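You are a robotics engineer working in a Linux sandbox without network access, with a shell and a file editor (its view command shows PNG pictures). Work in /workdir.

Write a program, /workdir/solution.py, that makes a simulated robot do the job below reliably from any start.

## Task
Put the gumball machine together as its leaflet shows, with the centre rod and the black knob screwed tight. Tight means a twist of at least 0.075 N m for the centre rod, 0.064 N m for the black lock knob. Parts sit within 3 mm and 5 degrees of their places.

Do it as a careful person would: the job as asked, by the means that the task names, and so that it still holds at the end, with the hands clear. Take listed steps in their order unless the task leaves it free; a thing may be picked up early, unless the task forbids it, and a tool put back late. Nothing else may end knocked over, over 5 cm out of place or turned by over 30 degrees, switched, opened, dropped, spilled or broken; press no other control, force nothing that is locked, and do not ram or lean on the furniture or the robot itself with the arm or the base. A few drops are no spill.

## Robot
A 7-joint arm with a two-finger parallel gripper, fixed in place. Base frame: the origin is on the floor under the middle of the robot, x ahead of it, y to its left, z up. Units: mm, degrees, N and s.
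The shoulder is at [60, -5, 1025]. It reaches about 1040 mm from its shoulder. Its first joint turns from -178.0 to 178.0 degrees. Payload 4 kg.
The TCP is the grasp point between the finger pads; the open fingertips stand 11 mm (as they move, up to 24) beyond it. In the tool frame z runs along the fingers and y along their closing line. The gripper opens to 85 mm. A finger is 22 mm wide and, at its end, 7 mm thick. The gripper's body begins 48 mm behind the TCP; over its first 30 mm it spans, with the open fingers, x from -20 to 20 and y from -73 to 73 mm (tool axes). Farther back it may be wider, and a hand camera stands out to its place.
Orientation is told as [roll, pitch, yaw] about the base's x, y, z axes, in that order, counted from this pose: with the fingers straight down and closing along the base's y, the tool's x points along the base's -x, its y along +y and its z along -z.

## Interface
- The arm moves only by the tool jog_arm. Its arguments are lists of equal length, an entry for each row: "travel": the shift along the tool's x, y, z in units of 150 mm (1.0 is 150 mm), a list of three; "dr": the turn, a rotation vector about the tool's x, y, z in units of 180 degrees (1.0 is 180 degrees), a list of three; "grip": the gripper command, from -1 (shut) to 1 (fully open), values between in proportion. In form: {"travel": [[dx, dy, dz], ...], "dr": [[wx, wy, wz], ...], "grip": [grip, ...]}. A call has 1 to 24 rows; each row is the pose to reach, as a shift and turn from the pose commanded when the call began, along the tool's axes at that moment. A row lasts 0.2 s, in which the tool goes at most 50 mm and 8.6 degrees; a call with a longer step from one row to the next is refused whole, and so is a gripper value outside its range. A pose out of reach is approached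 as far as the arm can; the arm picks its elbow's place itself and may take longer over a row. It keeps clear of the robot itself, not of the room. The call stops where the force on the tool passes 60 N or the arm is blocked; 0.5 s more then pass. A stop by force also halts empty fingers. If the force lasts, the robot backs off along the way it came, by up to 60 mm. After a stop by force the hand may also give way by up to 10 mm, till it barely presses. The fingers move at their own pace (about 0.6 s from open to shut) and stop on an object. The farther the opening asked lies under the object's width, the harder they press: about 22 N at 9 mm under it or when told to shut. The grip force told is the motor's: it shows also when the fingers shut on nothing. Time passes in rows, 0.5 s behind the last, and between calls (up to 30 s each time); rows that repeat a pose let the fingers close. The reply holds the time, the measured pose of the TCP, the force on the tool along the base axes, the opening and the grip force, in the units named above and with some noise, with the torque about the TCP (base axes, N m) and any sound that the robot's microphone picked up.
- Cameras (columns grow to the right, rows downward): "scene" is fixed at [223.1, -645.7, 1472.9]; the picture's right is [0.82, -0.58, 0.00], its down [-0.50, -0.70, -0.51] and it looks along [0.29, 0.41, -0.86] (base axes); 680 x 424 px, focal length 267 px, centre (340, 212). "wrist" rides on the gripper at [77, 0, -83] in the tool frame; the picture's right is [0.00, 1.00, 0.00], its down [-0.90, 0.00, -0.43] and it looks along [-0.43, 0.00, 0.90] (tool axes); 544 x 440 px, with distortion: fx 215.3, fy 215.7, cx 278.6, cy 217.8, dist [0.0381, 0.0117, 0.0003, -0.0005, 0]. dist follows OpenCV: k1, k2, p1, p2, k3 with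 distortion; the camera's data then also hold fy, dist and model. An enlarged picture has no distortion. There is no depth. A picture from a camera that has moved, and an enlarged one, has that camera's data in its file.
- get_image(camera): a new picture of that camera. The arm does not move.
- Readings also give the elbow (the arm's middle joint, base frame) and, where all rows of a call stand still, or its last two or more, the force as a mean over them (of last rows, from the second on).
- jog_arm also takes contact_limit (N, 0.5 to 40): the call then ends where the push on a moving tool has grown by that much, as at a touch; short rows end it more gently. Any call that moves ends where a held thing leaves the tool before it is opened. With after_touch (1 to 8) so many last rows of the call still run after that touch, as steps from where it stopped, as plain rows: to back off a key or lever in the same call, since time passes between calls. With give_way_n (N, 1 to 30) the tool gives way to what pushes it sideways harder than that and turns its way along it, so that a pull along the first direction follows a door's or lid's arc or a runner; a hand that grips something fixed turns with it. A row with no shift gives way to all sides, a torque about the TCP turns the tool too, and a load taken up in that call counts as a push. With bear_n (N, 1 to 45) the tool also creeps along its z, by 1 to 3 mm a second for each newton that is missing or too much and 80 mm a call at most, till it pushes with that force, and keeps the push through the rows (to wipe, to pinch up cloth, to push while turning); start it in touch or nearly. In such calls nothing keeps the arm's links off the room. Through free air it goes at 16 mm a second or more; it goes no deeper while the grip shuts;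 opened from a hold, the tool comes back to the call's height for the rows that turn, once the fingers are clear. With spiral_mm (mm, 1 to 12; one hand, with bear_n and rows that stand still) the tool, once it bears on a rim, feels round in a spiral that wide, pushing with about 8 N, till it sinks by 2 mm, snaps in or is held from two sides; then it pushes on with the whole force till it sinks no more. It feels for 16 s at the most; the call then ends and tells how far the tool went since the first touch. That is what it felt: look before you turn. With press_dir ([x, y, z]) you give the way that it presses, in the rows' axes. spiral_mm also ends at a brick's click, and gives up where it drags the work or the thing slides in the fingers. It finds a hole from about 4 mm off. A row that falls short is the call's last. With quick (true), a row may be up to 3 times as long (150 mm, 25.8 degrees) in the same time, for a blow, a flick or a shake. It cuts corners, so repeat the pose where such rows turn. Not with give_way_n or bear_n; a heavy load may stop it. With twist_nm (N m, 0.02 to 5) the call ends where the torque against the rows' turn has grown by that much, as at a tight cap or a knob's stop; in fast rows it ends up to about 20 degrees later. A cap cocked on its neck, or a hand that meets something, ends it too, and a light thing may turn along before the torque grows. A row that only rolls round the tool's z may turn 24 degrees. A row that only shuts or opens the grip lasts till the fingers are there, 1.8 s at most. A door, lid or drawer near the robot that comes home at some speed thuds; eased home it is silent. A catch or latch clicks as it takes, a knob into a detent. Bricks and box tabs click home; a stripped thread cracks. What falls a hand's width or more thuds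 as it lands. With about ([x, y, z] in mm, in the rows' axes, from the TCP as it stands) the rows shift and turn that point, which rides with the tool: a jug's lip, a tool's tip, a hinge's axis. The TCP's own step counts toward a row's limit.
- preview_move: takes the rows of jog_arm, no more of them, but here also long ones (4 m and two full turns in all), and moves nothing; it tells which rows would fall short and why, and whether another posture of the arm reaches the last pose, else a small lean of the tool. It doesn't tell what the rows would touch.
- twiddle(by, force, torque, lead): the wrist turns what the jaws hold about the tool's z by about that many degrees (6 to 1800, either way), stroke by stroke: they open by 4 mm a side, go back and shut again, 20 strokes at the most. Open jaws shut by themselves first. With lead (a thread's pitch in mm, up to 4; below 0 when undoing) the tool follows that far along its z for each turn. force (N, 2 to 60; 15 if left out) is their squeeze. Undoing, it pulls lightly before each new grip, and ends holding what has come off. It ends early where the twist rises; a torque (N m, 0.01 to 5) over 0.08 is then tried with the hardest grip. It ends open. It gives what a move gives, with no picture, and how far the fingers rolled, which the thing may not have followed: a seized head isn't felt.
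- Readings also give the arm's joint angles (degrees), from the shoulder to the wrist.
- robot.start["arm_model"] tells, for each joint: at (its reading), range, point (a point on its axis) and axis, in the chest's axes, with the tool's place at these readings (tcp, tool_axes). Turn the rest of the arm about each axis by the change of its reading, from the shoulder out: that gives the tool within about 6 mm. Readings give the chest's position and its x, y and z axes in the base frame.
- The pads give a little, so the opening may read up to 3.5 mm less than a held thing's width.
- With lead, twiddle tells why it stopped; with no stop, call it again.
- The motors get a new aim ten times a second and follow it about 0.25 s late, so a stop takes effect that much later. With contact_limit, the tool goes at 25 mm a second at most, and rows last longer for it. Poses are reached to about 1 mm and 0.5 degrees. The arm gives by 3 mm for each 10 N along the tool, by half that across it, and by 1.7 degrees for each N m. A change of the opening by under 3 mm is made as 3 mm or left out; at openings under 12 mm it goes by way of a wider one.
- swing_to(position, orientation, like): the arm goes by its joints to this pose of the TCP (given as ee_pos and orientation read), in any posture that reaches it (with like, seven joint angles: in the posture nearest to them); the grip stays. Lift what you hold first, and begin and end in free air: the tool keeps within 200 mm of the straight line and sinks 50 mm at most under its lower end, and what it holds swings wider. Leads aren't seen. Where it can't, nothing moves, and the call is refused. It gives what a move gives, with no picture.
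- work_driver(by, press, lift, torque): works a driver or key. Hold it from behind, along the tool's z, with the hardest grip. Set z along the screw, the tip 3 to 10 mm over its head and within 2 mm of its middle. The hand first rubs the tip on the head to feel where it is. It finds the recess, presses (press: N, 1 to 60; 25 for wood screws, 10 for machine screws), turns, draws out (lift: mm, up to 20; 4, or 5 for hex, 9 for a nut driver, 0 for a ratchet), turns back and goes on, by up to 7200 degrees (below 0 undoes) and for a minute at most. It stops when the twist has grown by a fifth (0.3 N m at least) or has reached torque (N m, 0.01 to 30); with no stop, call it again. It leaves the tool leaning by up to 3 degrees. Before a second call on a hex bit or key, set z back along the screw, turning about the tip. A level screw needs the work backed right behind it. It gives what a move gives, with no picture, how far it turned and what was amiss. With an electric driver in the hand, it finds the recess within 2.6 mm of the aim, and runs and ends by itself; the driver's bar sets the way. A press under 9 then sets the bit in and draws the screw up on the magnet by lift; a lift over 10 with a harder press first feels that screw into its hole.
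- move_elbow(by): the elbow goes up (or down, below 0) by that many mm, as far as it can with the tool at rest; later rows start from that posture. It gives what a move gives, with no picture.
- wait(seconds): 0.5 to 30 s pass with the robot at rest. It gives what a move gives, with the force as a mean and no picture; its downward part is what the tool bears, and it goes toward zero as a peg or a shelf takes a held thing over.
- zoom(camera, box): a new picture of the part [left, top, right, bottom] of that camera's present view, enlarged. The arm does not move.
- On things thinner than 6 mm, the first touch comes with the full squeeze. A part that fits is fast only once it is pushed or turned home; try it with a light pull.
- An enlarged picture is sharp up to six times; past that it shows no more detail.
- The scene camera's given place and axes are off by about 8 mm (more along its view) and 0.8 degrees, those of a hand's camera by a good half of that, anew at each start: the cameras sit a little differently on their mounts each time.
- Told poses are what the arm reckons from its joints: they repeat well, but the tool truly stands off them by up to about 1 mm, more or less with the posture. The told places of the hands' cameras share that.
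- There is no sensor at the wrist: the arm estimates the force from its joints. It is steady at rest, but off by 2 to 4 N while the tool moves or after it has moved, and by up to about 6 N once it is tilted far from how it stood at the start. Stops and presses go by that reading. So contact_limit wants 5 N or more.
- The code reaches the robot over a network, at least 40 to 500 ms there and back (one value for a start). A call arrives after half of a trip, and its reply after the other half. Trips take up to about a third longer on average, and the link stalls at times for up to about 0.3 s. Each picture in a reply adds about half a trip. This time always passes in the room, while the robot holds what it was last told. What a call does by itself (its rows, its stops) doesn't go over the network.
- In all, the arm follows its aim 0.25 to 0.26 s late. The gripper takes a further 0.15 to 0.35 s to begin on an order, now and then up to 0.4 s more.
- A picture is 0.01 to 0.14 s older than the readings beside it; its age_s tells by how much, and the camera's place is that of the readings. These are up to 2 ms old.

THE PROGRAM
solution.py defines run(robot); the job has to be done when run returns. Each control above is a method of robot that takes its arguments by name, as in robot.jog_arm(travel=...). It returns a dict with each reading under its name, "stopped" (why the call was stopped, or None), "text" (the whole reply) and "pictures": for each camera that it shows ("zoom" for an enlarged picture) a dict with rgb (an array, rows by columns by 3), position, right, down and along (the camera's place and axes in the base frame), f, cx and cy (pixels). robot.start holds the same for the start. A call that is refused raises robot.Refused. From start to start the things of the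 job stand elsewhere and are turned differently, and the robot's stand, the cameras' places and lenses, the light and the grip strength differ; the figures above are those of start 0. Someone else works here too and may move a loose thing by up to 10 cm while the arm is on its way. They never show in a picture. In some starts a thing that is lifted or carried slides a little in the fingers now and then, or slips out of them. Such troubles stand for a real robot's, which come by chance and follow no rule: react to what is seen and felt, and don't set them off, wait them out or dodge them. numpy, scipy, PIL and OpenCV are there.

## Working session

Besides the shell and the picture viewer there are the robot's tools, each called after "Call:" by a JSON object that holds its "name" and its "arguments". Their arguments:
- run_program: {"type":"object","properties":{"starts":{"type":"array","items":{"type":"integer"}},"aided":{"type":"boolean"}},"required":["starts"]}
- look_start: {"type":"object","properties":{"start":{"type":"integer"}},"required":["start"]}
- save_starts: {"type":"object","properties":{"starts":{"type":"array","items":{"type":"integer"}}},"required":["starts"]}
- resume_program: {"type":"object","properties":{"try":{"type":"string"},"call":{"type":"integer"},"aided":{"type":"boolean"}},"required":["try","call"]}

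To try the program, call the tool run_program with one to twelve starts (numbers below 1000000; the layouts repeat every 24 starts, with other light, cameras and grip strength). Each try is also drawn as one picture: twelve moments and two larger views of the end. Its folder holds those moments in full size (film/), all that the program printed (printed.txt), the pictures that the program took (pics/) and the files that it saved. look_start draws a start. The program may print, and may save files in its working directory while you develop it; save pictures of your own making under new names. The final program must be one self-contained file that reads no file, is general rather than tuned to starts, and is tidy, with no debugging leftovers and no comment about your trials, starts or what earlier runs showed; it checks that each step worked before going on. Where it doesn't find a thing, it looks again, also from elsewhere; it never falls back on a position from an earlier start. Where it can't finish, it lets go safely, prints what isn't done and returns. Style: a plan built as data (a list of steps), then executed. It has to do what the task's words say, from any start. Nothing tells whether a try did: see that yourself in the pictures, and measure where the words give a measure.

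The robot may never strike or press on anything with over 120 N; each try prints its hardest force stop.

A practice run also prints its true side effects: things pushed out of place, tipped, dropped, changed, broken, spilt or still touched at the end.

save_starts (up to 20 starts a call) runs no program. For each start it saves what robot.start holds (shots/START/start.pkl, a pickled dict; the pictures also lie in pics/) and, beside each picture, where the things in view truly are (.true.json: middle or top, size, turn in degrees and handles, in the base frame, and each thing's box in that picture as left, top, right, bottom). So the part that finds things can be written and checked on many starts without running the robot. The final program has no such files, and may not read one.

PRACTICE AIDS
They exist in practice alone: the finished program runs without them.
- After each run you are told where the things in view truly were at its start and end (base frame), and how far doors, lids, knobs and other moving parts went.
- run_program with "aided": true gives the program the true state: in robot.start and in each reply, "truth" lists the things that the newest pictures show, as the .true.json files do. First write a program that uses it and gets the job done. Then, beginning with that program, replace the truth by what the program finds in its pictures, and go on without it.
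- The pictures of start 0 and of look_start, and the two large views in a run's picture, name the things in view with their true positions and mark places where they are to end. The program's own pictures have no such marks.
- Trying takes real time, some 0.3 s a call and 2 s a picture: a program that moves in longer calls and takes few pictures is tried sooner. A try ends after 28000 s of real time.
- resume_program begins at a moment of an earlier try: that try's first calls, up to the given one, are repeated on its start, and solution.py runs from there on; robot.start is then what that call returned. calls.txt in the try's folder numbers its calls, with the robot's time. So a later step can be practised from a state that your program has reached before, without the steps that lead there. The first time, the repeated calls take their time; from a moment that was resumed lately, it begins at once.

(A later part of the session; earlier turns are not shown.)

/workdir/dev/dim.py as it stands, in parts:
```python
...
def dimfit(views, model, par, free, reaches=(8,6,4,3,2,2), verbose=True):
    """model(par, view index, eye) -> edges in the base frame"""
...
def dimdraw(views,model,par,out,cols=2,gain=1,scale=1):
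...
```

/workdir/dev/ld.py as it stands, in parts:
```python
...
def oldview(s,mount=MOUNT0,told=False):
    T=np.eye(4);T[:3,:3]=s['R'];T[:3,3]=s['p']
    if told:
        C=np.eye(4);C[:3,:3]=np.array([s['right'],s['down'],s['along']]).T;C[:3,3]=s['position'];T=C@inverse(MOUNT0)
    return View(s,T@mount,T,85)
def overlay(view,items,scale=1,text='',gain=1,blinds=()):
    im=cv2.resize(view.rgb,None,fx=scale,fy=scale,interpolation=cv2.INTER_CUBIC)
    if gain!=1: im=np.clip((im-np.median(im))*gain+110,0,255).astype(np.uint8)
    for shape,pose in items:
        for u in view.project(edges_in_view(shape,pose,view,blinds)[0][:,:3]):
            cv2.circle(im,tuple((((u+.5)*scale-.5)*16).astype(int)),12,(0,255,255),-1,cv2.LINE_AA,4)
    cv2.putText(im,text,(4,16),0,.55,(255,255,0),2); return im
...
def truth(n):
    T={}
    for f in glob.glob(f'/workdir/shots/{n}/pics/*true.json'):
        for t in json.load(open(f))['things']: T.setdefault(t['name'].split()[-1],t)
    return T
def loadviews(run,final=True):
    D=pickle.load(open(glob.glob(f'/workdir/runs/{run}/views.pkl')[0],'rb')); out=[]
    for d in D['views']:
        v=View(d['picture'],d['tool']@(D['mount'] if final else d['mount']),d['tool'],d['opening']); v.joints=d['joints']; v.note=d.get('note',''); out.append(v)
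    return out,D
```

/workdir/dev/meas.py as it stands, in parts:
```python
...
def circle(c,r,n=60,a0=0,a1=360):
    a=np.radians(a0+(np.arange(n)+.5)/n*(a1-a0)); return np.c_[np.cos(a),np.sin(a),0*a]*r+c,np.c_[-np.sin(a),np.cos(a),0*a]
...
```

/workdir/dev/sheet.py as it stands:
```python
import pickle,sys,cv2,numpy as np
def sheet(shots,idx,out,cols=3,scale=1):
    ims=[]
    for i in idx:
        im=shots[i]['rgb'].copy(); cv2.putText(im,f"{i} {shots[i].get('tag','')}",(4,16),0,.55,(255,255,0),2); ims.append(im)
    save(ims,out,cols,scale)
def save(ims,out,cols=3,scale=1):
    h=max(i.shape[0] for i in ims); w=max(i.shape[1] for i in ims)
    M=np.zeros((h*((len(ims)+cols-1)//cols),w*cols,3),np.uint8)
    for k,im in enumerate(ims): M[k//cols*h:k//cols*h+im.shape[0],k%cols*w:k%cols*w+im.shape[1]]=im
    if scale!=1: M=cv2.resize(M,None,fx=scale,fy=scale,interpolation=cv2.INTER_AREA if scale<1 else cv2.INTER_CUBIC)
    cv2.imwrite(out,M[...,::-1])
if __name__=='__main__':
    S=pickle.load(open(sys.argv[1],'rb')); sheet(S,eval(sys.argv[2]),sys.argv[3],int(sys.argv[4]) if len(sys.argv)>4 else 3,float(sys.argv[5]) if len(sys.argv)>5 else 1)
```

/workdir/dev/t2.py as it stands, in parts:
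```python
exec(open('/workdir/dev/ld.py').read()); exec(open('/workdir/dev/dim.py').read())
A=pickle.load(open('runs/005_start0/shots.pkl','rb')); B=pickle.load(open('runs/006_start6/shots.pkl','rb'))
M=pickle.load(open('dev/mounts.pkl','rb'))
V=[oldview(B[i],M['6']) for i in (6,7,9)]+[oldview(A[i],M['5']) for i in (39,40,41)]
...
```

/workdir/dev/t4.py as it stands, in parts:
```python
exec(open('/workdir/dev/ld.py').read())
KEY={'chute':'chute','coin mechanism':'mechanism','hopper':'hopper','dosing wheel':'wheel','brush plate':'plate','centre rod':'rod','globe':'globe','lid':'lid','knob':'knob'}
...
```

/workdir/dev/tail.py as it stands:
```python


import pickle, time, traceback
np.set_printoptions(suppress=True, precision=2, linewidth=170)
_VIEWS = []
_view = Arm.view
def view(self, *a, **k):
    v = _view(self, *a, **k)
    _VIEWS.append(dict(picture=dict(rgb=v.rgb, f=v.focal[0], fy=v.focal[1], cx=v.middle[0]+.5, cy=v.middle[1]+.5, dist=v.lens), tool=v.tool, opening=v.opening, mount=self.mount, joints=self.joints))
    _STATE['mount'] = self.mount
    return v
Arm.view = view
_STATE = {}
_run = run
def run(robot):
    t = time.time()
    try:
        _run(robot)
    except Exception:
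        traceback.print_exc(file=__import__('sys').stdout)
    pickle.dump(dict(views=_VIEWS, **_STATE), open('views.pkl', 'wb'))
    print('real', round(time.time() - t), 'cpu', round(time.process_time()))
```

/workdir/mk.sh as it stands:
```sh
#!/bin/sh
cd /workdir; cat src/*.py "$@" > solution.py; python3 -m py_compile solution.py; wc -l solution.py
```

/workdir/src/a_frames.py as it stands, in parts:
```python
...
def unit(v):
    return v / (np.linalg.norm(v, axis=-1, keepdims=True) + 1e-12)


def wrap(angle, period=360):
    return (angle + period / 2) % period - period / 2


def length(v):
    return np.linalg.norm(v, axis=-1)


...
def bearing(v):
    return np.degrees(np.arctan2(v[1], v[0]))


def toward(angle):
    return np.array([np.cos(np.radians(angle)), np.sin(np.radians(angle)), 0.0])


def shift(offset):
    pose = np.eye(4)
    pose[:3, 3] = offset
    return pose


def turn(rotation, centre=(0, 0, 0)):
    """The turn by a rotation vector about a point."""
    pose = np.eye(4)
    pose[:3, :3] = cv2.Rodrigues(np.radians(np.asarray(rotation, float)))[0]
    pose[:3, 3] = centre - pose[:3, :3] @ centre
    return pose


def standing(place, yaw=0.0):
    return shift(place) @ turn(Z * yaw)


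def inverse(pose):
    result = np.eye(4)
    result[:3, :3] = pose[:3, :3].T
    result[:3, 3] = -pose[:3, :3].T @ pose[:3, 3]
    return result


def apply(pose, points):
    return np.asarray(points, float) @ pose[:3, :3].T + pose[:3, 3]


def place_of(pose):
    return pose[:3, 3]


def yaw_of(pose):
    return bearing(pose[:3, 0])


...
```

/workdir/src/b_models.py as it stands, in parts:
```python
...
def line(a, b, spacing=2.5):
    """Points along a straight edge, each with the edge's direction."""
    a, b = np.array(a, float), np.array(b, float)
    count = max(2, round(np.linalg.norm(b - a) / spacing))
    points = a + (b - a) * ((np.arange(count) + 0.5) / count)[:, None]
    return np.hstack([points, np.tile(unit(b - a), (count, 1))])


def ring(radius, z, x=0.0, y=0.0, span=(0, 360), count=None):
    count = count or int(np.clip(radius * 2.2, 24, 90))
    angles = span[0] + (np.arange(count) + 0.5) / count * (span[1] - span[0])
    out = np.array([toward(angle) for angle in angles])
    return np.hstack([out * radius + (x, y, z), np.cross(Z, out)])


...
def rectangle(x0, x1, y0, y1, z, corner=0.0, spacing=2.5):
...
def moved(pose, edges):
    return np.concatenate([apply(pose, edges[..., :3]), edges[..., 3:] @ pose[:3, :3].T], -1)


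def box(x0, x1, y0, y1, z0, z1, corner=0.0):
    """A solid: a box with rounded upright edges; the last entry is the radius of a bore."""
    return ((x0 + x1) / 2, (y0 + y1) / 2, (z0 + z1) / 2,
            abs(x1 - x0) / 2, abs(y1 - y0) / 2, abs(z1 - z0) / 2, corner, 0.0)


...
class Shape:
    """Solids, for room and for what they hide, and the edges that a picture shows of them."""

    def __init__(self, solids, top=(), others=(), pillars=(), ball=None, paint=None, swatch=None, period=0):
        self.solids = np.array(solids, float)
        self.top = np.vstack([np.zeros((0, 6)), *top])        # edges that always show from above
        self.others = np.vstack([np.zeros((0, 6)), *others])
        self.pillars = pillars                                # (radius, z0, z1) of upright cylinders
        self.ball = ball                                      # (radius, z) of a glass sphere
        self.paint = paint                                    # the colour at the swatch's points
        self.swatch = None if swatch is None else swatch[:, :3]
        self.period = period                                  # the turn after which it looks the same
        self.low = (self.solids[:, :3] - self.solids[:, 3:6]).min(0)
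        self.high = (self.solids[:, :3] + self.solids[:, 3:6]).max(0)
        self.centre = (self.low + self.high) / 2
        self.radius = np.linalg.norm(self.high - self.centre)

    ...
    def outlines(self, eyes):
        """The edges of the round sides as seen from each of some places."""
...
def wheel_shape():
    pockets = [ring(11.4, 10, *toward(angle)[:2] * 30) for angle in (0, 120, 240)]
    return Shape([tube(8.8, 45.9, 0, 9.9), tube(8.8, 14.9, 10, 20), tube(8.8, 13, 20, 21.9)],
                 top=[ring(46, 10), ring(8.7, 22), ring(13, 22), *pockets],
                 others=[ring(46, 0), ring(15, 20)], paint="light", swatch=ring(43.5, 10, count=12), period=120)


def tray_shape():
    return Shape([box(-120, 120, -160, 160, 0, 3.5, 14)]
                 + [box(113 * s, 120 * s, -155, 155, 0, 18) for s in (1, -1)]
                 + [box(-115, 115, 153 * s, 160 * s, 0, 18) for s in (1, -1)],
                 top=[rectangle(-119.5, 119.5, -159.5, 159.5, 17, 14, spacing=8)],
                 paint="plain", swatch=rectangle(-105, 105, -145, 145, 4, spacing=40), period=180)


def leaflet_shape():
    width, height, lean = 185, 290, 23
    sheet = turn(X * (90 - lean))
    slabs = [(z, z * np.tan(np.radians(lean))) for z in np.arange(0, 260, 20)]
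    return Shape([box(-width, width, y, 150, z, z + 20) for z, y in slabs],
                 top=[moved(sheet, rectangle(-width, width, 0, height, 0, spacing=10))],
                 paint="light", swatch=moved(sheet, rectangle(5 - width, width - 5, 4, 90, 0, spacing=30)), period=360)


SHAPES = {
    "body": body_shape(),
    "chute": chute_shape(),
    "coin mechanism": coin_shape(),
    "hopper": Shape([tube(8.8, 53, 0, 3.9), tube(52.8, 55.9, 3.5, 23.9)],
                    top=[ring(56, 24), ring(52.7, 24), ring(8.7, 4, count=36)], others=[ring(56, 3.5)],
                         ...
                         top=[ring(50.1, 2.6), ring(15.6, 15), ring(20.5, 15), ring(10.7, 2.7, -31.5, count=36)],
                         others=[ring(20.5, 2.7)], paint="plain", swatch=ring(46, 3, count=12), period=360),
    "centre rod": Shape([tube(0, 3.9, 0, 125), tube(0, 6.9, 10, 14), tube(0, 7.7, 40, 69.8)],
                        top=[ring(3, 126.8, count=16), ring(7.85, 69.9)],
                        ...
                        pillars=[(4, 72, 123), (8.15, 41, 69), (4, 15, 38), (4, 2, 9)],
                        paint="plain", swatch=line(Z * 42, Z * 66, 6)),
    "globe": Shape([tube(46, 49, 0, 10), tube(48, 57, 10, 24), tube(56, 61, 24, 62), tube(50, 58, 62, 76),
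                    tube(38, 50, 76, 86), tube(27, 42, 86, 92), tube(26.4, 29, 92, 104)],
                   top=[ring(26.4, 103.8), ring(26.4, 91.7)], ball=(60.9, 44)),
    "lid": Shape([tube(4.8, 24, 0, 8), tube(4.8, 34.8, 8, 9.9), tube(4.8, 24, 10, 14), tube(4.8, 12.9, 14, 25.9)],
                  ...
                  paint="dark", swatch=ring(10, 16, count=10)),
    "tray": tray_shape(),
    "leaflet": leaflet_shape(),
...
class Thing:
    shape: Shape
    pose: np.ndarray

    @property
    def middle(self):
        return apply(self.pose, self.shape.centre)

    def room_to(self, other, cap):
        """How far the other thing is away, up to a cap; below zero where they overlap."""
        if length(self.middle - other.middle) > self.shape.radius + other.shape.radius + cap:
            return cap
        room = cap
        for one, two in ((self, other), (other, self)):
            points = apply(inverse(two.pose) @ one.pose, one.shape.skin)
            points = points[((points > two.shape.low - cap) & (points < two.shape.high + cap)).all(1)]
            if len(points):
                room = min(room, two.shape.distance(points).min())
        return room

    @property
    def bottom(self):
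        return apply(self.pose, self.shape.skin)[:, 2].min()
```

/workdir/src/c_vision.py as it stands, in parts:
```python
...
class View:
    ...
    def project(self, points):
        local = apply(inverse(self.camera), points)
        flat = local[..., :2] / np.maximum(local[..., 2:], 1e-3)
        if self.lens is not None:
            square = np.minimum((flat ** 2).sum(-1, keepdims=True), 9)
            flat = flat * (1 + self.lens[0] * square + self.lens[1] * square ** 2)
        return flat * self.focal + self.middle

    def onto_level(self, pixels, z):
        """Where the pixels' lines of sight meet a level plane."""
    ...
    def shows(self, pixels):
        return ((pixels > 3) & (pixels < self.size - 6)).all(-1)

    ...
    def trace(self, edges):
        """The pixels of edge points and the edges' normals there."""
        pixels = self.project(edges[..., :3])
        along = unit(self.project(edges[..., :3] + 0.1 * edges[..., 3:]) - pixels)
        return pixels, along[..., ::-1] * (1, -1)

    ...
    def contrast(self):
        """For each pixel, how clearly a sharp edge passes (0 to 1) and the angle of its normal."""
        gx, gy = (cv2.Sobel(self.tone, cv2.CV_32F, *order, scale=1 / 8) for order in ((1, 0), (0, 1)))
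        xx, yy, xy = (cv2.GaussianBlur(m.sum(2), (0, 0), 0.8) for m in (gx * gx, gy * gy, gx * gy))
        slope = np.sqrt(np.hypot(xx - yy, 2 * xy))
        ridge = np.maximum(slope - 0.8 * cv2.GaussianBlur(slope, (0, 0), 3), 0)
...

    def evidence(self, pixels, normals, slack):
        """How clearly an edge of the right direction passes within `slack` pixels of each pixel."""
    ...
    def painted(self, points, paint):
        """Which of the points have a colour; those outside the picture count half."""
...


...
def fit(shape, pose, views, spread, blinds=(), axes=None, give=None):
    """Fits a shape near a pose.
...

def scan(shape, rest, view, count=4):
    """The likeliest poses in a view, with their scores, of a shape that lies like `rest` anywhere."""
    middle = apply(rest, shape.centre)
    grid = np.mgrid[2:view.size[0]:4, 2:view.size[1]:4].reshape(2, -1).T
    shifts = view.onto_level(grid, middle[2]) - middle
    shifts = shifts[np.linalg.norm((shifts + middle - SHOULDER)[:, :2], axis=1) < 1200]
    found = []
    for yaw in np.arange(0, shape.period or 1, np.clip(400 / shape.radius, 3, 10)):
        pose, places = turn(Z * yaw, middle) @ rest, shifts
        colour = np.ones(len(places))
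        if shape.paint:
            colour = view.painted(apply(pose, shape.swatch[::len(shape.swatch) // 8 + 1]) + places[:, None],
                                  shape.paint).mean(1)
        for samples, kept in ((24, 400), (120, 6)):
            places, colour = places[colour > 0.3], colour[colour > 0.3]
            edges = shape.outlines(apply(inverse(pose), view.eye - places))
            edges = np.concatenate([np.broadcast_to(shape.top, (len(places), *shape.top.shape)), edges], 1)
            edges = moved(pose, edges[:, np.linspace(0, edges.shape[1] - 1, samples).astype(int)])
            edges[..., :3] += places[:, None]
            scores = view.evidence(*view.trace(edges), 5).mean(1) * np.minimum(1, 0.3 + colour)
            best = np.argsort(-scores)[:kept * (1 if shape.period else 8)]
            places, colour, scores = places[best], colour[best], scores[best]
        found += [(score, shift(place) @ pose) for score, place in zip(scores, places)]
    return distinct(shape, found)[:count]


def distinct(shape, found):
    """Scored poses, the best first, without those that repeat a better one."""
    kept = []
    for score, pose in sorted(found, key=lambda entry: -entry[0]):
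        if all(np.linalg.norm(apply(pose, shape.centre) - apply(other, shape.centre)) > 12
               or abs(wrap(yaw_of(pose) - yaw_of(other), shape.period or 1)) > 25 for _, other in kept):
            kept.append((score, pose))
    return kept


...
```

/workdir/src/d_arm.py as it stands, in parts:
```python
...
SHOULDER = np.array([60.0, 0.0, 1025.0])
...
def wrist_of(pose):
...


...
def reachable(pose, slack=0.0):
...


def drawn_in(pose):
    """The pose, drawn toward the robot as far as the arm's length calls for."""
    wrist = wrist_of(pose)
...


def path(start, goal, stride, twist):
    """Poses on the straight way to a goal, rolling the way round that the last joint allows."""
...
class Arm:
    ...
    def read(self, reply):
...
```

View /workdir/tmp/a.png

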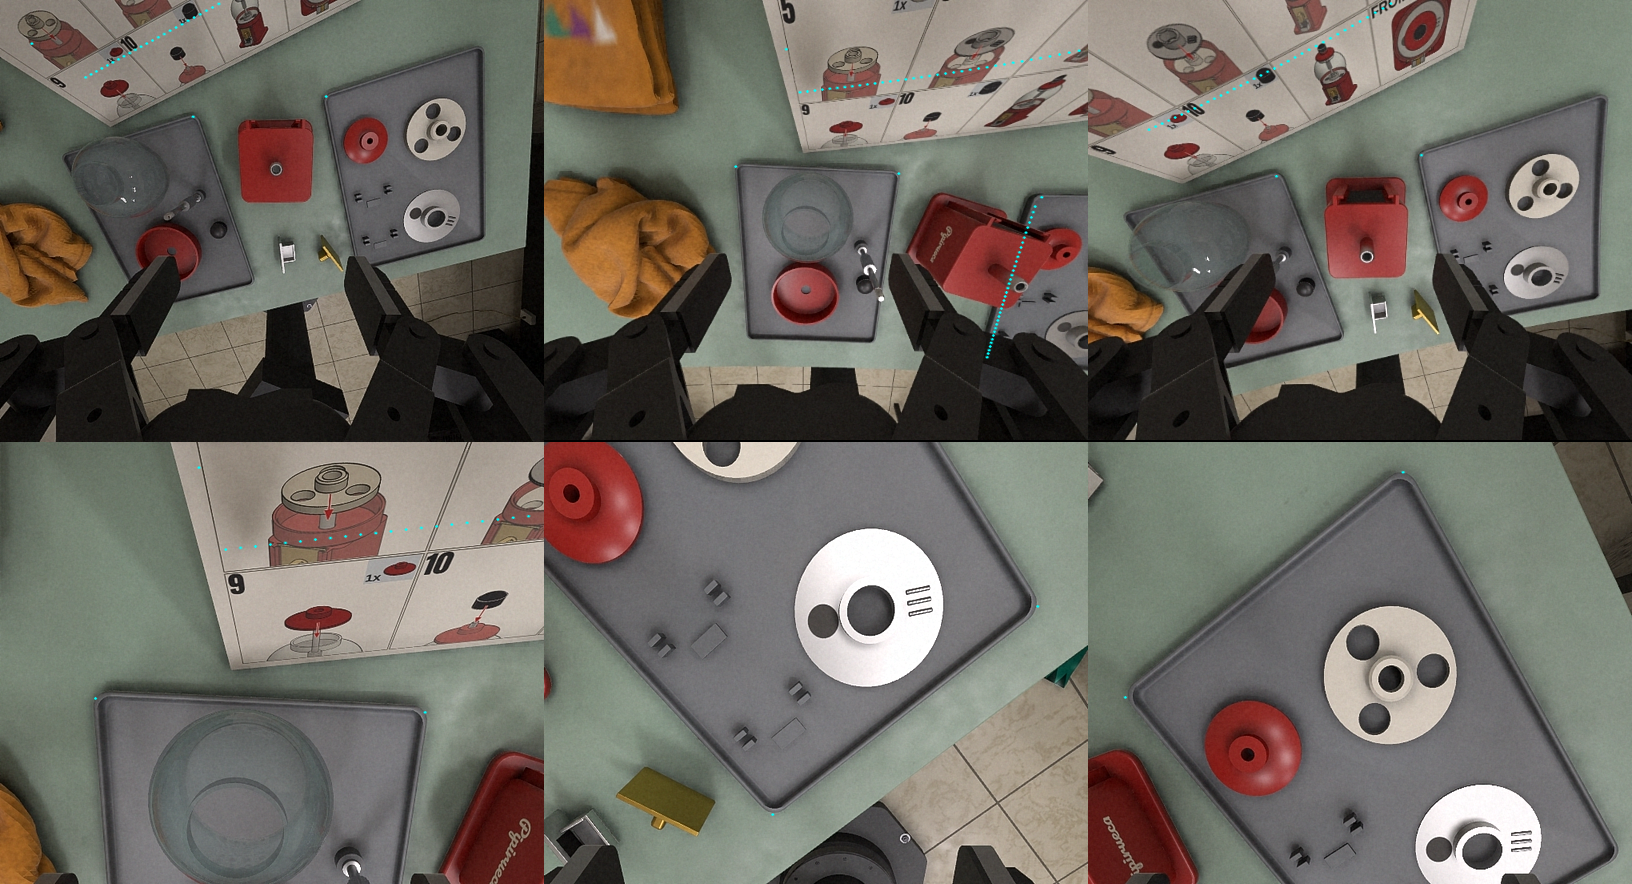

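```bash
cd /workdir; python3 - <<'E'
exec(open('/workdir/dev/ld.py').read()); exec(open('/workdir/dev/dim.py').read())
V,_=loadviews('009_start6')
a=V[8].onto_level(np.array([[232.,227]]),740)[0]; b=V[19].onto_level(np.array([[377.,49]]),740)[0]; print(a,b,length(a-b),bearing(b-a))
def lm(p,i,eye):
    P=standing((p['x'],p['y'],740),p['yaw'])@turn(X*(90-p['lean']))
    return moved(P,np.vstack([line((-p['w'],0,0),(p['w'],0,0),1e9)[:0]]+[np.c_[np.linspace(a_,b_,30),np.tile(unit(np.subtract(b_,a_)),(30,1))] for a_,b_ in (((-p['w'],0,0),(p['w'],0,0)),((-p['w'],0,0),(-p['w'],250,0)),((p['w'],0,0),(p['w'],250,0)))]))
m=(a+b)/2; p=dict(x=m[0],y=m[1],yaw=bearing(b-a),lean=23,w=length(a-b)/2)
vs=[V[i] for i in (7,9,19,8,18)]
for l in (25,35,45):
    q=dimfit(vs,lm,dict(p,lean=l),list(p),(20,14,10,6,3,2))
dimdraw(vs[:3],lm,q,'tmp/a.png',3)
P=standing((q['x'],q['y'],740),q['yaw']); print(apply(inverse(P),[584,-733,873]))
# holders
A=pickle.load(open('runs/005_start0/shots.pkl','rb')); M=pickle.load(open('dev/mounts.pkl','rb'))
W=[oldview(A[i],M['5']) for i in (12,13,14,15)]
f=fit(SHAPES['chute'],standing((241,-520,744),-135)@shift((0,14,0)),W,(5,5,3,0,0,4),give=(0,0,0,2,2,0)); print(f)
ims=[]
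for v in W[:3]:
    im=overlay(v,[(SHAPES['chute'],f.pose)])
    for bx in ((20,28,0.5,5),(20,28,-9,-4.5),(-28,-20,0.5,5),(-28,-20,-9,-4.5)):
        for u in v.project(apply(f.pose,rectangle(*bx,12,spacing=1)[:,:3])): cv2.circle(im,tuple(u.astype(int)),1,(255,0,255),-1)
    ims.append(im)
save([cv2.imread('tmp/a.png')[:,k*544:k*544+544,::-1] for k in range(3)]+ims,'tmp/a.png',3)
E
```

```text
[ 637.63 -509.07  740.  ] [ 374.42 -842.66  740.  ] 424.9332165366764 -128.2738308840207
{'x': 508.84, 'y': -676.07, 'yaw': -128.31, 'lean': 28.87, 'w': 212.22} med 0.18
{'x': 508.84, 'y': -676.06, 'yaw': -128.31, 'lean': 28.87, 'w': 212.22} med 0.19
{'x': 508.85, 'y': -676.07, 'yaw': -128.31, 'lean': 28.88, 'w': 212.22} med 0.18
[ -1.92  94.27 133.  ]
Fit(pose=array([[  -0.71,    0.71,   -0.  ,  251.12],
       [  -0.71,   -0.71,    0.  , -529.58],
       [  -0.  ,    0.  ,    1.  ,  743.79],
       [   0.  ,    0.  ,    0.  ,    1.  ]]), support=0.7608017273692704, seen=1.0)
```

View /workdir/tmp/a.png

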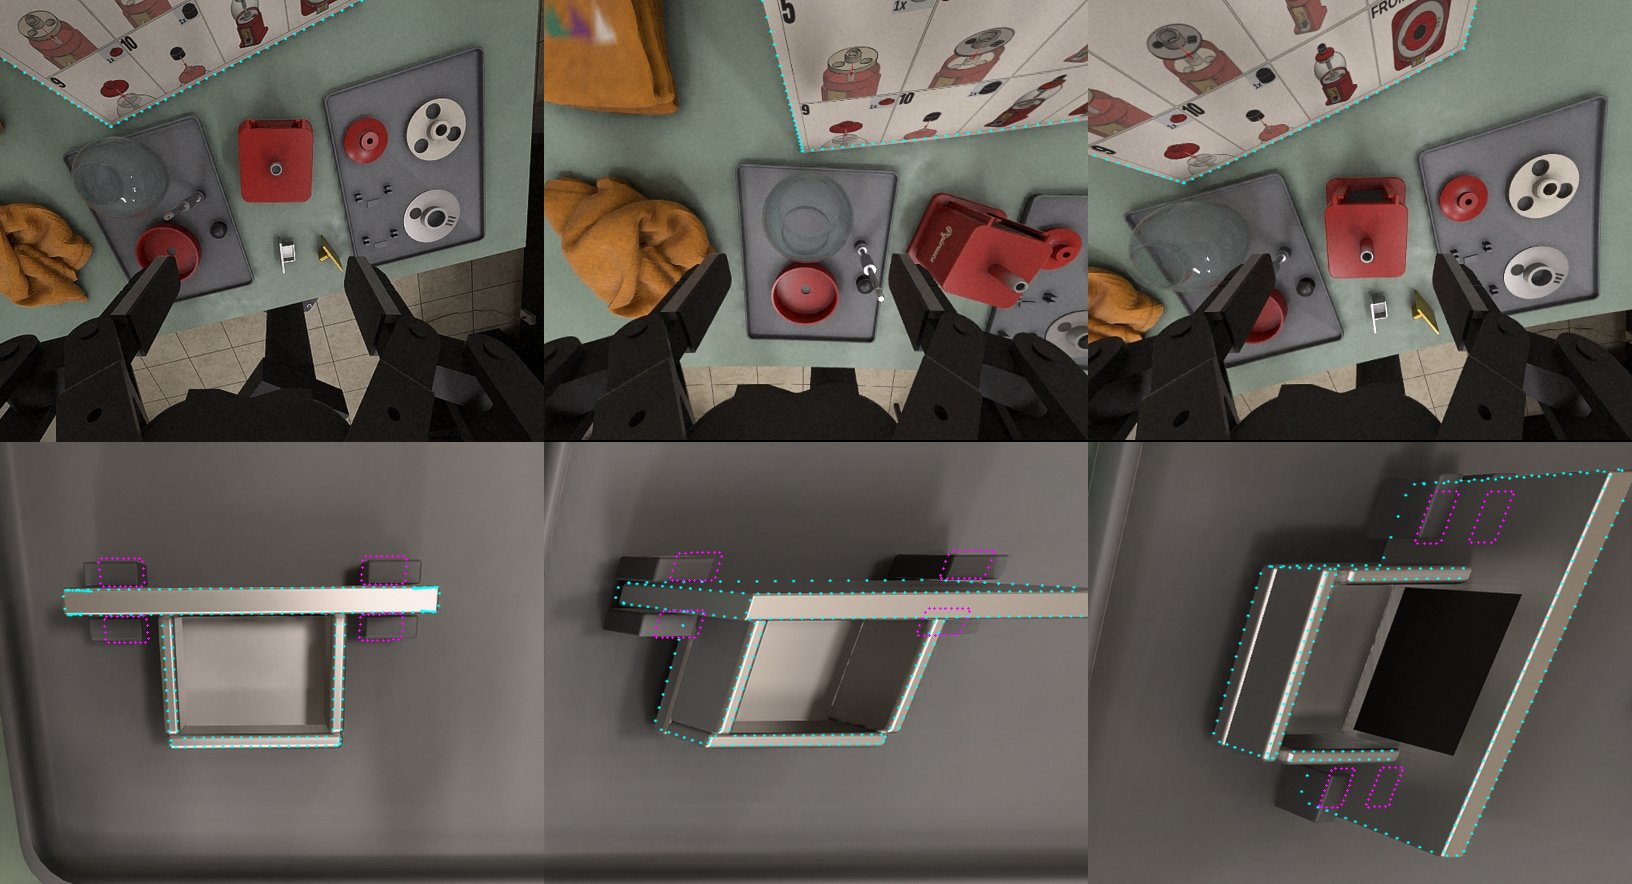

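```bash
cd /workdir; python3 - <<'E'
s=open('src/b_models.py').read()
a=s.index('def tray_shape():'); b=s.index('SHAPES = {')
s=s[:a]+'''def tray_shape():
    return Shape([box(-118, 118, -158, 158, 0, 3.5, 14)]
                 + [box(112 * s, 119 * s, -150, 150, 0, 16.8) for s in (1, -1)]
                 + [box(-110, 110, 152 * s, 159 * s, 0, 16.8) for s in (1, -1)],
                 top=[rectangle(-119.5, 119.5, -159.5, 159.5, 17, 12, spacing=8)],
                 paint="plain", swatch=rectangle(-105, 105, -145, 145, 4, spacing=40), period=180, faint=0.3)


def leaflet_shape():
    width, height, lean = 212, 303, 29
    sheet = turn(X * (90 - lean))
    slabs = [(z, (z + 20) * np.tan(np.radians(lean))) for z in np.arange(0, 250, 20)]
    return Shape([box(1 - width, width - 1, y + 1, 188, z, z + 20) for z, y in slabs],
                 top=[moved(sheet, line((-width, 0, 0), (width, 0, 0), 6))]
                 + [moved(sheet, line((x, 0, 0), (x, height / 3, 0), 6)) for x in (-width, width)],
                 paint="light", swatch=moved(sheet, line((9 - width, 4, 0), (width - 9, 4, 0), 30)),
                 period=360, faint=0.3)


'''+s[b:]
s=s.replace("paint=None, swatch=None, period=0):","paint=None, swatch=None,\n                 period=0, disc=False, faint=0.36):")
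s=s.replace("        self.low = (self.solids","        self.disc = disc                                      # round, but for some marks\n        self.faint = faint                                    # with less support it counts as not seen\n        self.low = (self.solids")
s=s.replace("count=12), period=120)","count=12), period=120, disc=True)")
s=s.replace("swatch=ring(46, 3, count=12), period=360),","swatch=ring(46, 3, count=12),\n                         period=360, disc=True),")
s=s.replace("ball=(60.9, 44)),","ball=(60.9, 44), faint=0.27),")
s=s.replace("swatch=line(Z * 42, Z * 66, 6)),","swatch=line(Z * 42, Z * 66, 6), faint=0.33),")
open('src/b_models.py','w').write(s)
s=open('src/c_vision.py').read()
a=s.index('def scan('); b=s.index('def distinct(')
s=s[:a]+'''def scan(shape, rest, view, taken=(), count=4):
    """The likeliest poses in a view, with their scores, of a shape that lies like `rest` anywhere.

    Places within the `taken` things are left out.
    """
    middle = apply(rest, shape.centre)
    stride = 4 if shape.radius < 150 else 8
    grid = np.mgrid[2:view.size[0]:stride, 2:view.size[1]:stride].reshape(2, -1).T
    anchor = apply(rest, shape.top[:, :3].mean(0))
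    spots = view.onto_level(grid, anchor[2])
    spots = spots[length((spots - SHOULDER)[:, :2]) < 1150]
    for thing in taken:
        spots = spots[~thing.covers(spots)]
    shifts, found = spots - anchor, []
    for yaw in np.arange(0, shape.period or 1, np.clip(400 / shape.radius, 4, 10)):
        pose, places = turn(Z * yaw, anchor) @ rest, shifts
        colour = np.ones(len(places))
        if shape.paint:
            swatch = apply(pose, shape.swatch[::len(shape.swatch) // 8 + 1])
            colour = view.painted(swatch + places[:, None], shape.paint).mean(1)
        for samples, kept in ((12, 2000), (32, 300), (120, 8 if shape.period else 60)):
            places, colour = places[colour > 0.3], colour[colour > 0.3]
            if shape.disc and samples == 120:
                shifts = places
            edges = shape.outlines(apply(inverse(pose), view.eye - places))
            edges = np.concatenate([np.broadcast_to(shape.top, (len(places), *shape.top.shape)), edges], 1)
            edges = moved(pose, edges[:, np.linspace(0, edges.shape[1] - 1, samples).astype(int)])
            edges[..., :3] += places[:, None]
            scores = view.evidence(*view.trace(edges), stride + 1).mean(1) * np.minimum(1, 0.3 + colour)
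            best = np.argsort(-scores)[:kept]
            places, colour, scores = places[best], colour[best], scores[best]
        found += [(score, shift(place) @ pose) for score, place in zip(scores, places)]
    return distinct(shape, found)[:count]


'''+s[b:]
s=s.replace('''        if all(np.linalg.norm(apply(pose, shape.centre) - apply(other, shape.centre)) > 12
               or abs(wrap(yaw_of(pose) - yaw_of(other), shape.period or 1)) > 25 for _, other in kept):''','''        if all(length(apply(pose, shape.centre) - apply(other, shape.centre)) > max(10, shape.radius / 4)
               or not shape.disc and abs(wrap(yaw_of(pose) - yaw_of(other), shape.period or 1)) > 25
               for _, other in kept):''')
s=s.replace('''    middle = apply(rest, shape.centre)
    stride''','    stride')
open('src/c_vision.py','w').write(s)
s=open('src/b_models.py').read()
s=s.replace('''    @property
    def bottom(self):''','''    def covers(self, points):
        """Which points lie over or under its footprint."""
        local = apply(inverse(self.pose), points)[:, :2]
        if self.shape.period and not self.shape.disc:
            return ((local > self.shape.low[:2]) & (local < self.shape.high[:2])).all(1)
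        return length(local) < self.shape.high[0]

    @property
    def bottom(self):''')
open('src/b_models.py','w').write(s)
E
cat > src/e_room.py <<'E'
# ------------------------------------------------------------------------------------ room

TRAYS = ("first tray", "second tray")
TRAY_FLOOR = 4
SEARCH_ORDER = (*TRAYS, "leaflet", "hopper", "lid", "dosing wheel", "brush plate", "coin mechanism", "globe",
                "chute", "knob", "centre rod")


class Room:
    """What is known to stand on the table, and the ways past it."""

    def __init__(self):
        self.table = 740.0      # a common height, until the camera has measured it
        self.things = {}

    def others(self, *names):
        return [thing for name, thing in self.things.items() if name not in names]

    def level(self, point):
        on_tray = any(self.things[name].covers(point[None])[0] for name in TRAYS if name in self.things)
        return self.table + TRAY_FLOOR * on_tray

    def refit(self, name, pose, views, spread=5.0):
        """Fits a thing that rests near a pose to the views that show it."""
        shape = SHAPES[name]
        middle = apply(pose, shape.centre)
        blinds = [(thing.shape, thing.pose, 0.0) for thing in self.others(name, *TRAYS, "globe", "leaflet")]
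        if shape.radius > 150:
            return fit(shape, pose, views, (3 * spread, 3 * spread, 0, 0, 0, spread), blinds)
        views = [view for view in views if view.shows(view.project(middle))]
        tips = name in ("chute", "coin mechanism")
        return fit(shape, pose, views, (spread, spread, 4, 8 * tips, 0, 1.4 * spread * bool(shape.period)), blinds,
                   axes=pose @ shift(shape.centre), give=(0, 0, 0, 1, 1, 0))

    def locate(self, name, views):
        """Searches views for a thing, wherever it lies; tells whether it was found."""
        shape = SHAPES[name]
        rest = shift(Z * (self.table + (0 if shape.radius > 80 else TRAY_FLOOR * (2 if name == "centre rod" else 0.6))))
        taken = self.others(name) if shape.radius > 80 else self.others(name, *TRAYS)
        guesses = distinct(shape, [guess for view in views for guess in scan(shape, rest, view, taken)])
        fits = [self.refit(name, pose, views) for _, pose in guesses[:6]]
        fits = [found for found in fits if found.seen > 0.4]
        best = max(fits, key=lambda found: found.support, default=None)
        self.notes = sorted(fits, key=lambda found: -found.support)
        if best is None or best.support < shape.faint:
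            return False
        self.things[name] = Thing(shape, best.pose)
        return True

    def clearance(self, movers, pose, obstacles, cap):
        """The least room that things riding with a pose have to the obstacles and the table."""
        movers = [Thing(mover.shape, pose @ mover.pose) for mover in movers]
        return min([cap] + [mover.bottom - self.table for mover in movers]
                   + [mover.room_to(thing, cap) for mover in movers for thing in obstacles])

    def route(self, start, goal, movers, obstacles):
        """Poses that lead to a goal clear of the obstacles, as low as will do."""
        margin = min(self.clearance(movers, end, obstacles, 16) for end in (start, goal)) - 1.5

        def free(*stops):
            return all(reachable(pose, 6) and self.clearance(movers, pose, obstacles, 16) > margin
                       for a, b in zip(stops, stops[1:]) for pose in path(a, b, 12, 8))

        def raised(pose, level, inward):
            rise = Z * max(level - pose[2, 3], 0)
            return drawn_in(shift(rise - toward(bearing(wrist_of(pose))) * inward) @ pose)

        if free(start, goal):
            return [goal]
        lowest = min(start[2, 3], goal[2, 3])
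        for inward in (0, 70, 150):
            for level in np.arange(lowest + 25, self.table + 420, 25):
                vias = [raised(end, level, inward) for end in (start, goal)]
                if free(*vias) and free(start, vias[0]) and free(vias[1], goal):
                    return [*vias, goal]
        return None


E
sed -i 's/    "tray": tray_shape(),/    "first tray": tray_shape(),\n    "second tray": tray_shape(),/' src/b_models.py
cat > dev/t4.py <<'E'
exec(open('/workdir/dev/ld.py').read())
KEY={'chute':'chute','coin mechanism':'mechanism','hopper':'hopper','dosing wheel':'wheel','brush plate':'plate','centre rod':'rod','globe':'globe','lid':'lid','knob':'knob'}
for run in sys.argv[1:]:
    V,_=loadviews(run); n=int(run.split('start')[1])%24; T=truth(n); Zs=V[8::2]; W=[V[7]]+V[9::2]
    R=Room(); tb=T['body']; R.things['body']=Thing(SHAPES['body'],fit(SHAPES['body'],standing([*tb['centre'][:2],740],tb['yaw'])@shift(Y*3),V[1:4],(2,2,1,0,0,1)).pose); out=[]; t=time.time()
    for name in SEARCH_ORDER:
        shape=SHAPES[name]
        ok=R.locate(name,[W[0],W[1],W[5]] if name in TRAYS else [W[1],W[6]] if name=='leaflet' else Zs)
        if not R.notes: out.append(name+' NONE'); continue
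        f=R.notes[0]; m=apply(f.pose,shape.centre)
        rival=max([g.support for g in R.notes if length(apply(g.pose,shape.centre)-m)>6 or abs(wrap(yaw_of(g.pose)-yaw_of(f.pose),shape.period or 1))>20]+[0])
        s=f"{name.split()[0]} {f.support:.2f}/{rival:.2f}"+('' if ok else ' MISS')
        if KEY.get(name) in T:
            e=length(m[:2]-T[KEY[name]]['centre'][:2]); y=wrap(yaw_of(f.pose)-T[KEY[name]]['yaw'],shape.period or 1)
            if e>2.5 or abs(y)>2: s+=f' ERR {e:.0f} {y:.0f}'
        out.append(s)
    print(n,' | '.join(out),f'{time.time()-t:.0f}s',flush=True)
    pickle.dump({k:v.pose for k,v in R.things.items()},open(f'tmp/room{n}.pkl','wb'))
    items=[(t.shape,t.pose) for t in R.things.values()]
    save([overlay(v,items) for v in (W[0],W[1],W[6])],f'tmp/s{n}.png',3)
E
(python3 dev/t4.py 009_start19 009_start1 009_start4 > tmp/o1.txt &  python3 dev/t4.py 009_start6 009_start17 009_start11 > tmp/o2.txt; wait); cat tmp/o1.txt tmp/o2.txt; ./mk.sh dev/tail.py
```

```text
19 first 0.45/0.36 | second 0.36/0.25 | leaflet 0.69/0.37 | hopper 0.72/0.16 | lid 0.77/0.51 | dosing 0.80/0.31 | brush 0.72/0.35 | coin 0.59/0.54 | globe 0.23/0.22 MISS ERR 522 0 | chute 0.56/0.34 | knob 0.65/0.29 | centre 0.53/0.22 83s
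1 first 0.46/0.31 | second 0.28/0.22 MISS | leaflet 0.83/0.60 | hopper 0.15/0.14 MISS ERR 420 0 | lid 0.72/0.28 | dosing 0.77/0.31 | brush 0.63/0.21 ERR 1 -176 | coin 0.49/0.43 | globe 0.37/0.21 | chute 0.63/0.44 | knob 0.61/0.33 | centre 0.45/0.30 83s
4 first 0.44/0.34 | second 0.34/0.23 | leaflet 0.70/0.53 | hopper 0.75/0.32 | lid 0.76/0.26 | dosing 0.79/0.34 | brush 0.62/0.37 ERR 0 -172 | coin 0.59/0.46 | globe 0.24/0.22 MISS ERR 382 0 | chute 0.63/0.51 | knob 0.61/0.41 | centre 0.31/0.29 MISS ERR 330 -0 88s
6 first 0.41/0.37 | second 0.37/0.24 | leaflet 0.56/0.39 | hopper 0.62/0.15 | lid 0.70/0.18 | dosing 0.75/0.36 | brush 0.61/0.17 ERR 1 176 | coin 0.59/0.47 | globe 0.23/0.17 MISS ERR 484 -0 | chute 0.46/0.38 | knob 0.56/0.28 | centre 0.46/0.31 83s
17 first 0.41/0.36 | second 0.36/0.24 | leaflet 0.54/0.35 | hopper 0.61/0.13 | lid 0.71/0.14 | dosing 0.76/0.32 | brush 0.71/0.16 | coin 0.57/0.46 | globe 0.17/0.15 MISS ERR 482 -0 | chute 0.54/0.34 | knob 0.61/0.27 | centre 0.46/0.28 85s
11 first 0.40/0.27 | second 0.27/0.20 MISS | leaflet 0.58/0.34 | hopper 0.63/0.14 | lid 0.68/0.32 | dosing 0.75/0.32 | brush 0.67/0.18 | coin 0.44/0.35 | globe 0.31/0.23 | chute 0.51/0.44 | knob 0.55/0.44 | centre 0.54/0.25 93s
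1022 solution.py
```

```bash
cd /workdir; python3 - <<'E'
exec(open('/workdir/dev/ld.py').read()); exec(open('/workdir/dev/dim.py').read())
V,_=loadviews('009_start1'); P=pickle.load(open('tmp/room1.pkl','rb')); T=truth(1)
items=[(SHAPES[k],p) for k,p in P.items()]+[(SHAPES['hopper'],standing((366,-286,744))),(SHAPES['first tray'],standing((413,-377,740),-139))]
ims=[overlay(V[i],items) for i in (7,8,10)]
for i in (8,10,14): ims.append(cv2.cvtColor((V[i].contrast[0]*255).astype(np.uint8),cv2.COLOR_GRAY2RGB))
save(ims,'tmp/a.png',3)
A=pickle.load(open('runs/005_start0/shots.pkl','rb')); M=pickle.load(open('dev/mounts.pkl','rb'))
W=[oldview(A[i],M['5']) for i in (27,28,29)]
f=fit(SHAPES['brush plate'],standing((182,-624,744),-135),W,(5,5,3,0,0,4)); print(f.support,place_of(f.pose),yaw_of(f.pose))
def pm(p,i,eye):
    return moved(f.pose,np.vstack([np.c_[np.linspace((p['x0']+1,y+d,p['z']),(p['x1']-1,y+d,p['z']),10),np.tile(X,(10,1))] for y in (-p['dy'],0,p['dy']) for d in(-p['w'],p['w'])]))
q=dimfit(W,pm,dict(x0=26,x1=43,dy=7,w=1.2,z=4),['dy','w','z'],(6,4,3,2))
dimdraw(W,pm,q,'tmp/b.png',3)
save([cv2.imread('tmp/a.png')[...,::-1],cv2.imread('tmp/b.png')[...,::-1]],'tmp/a.png',1)
im=cv2.imread('tmp/a.png'); cv2.imwrite('tmp/a.png',im[:1326])
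E
```

```text
0.783698009802745 [ 181.8  -624.26  743.78] -134.92255988338806
{'dy': 7.02, 'w': 1.51, 'z': 3.65} med 0.26
```

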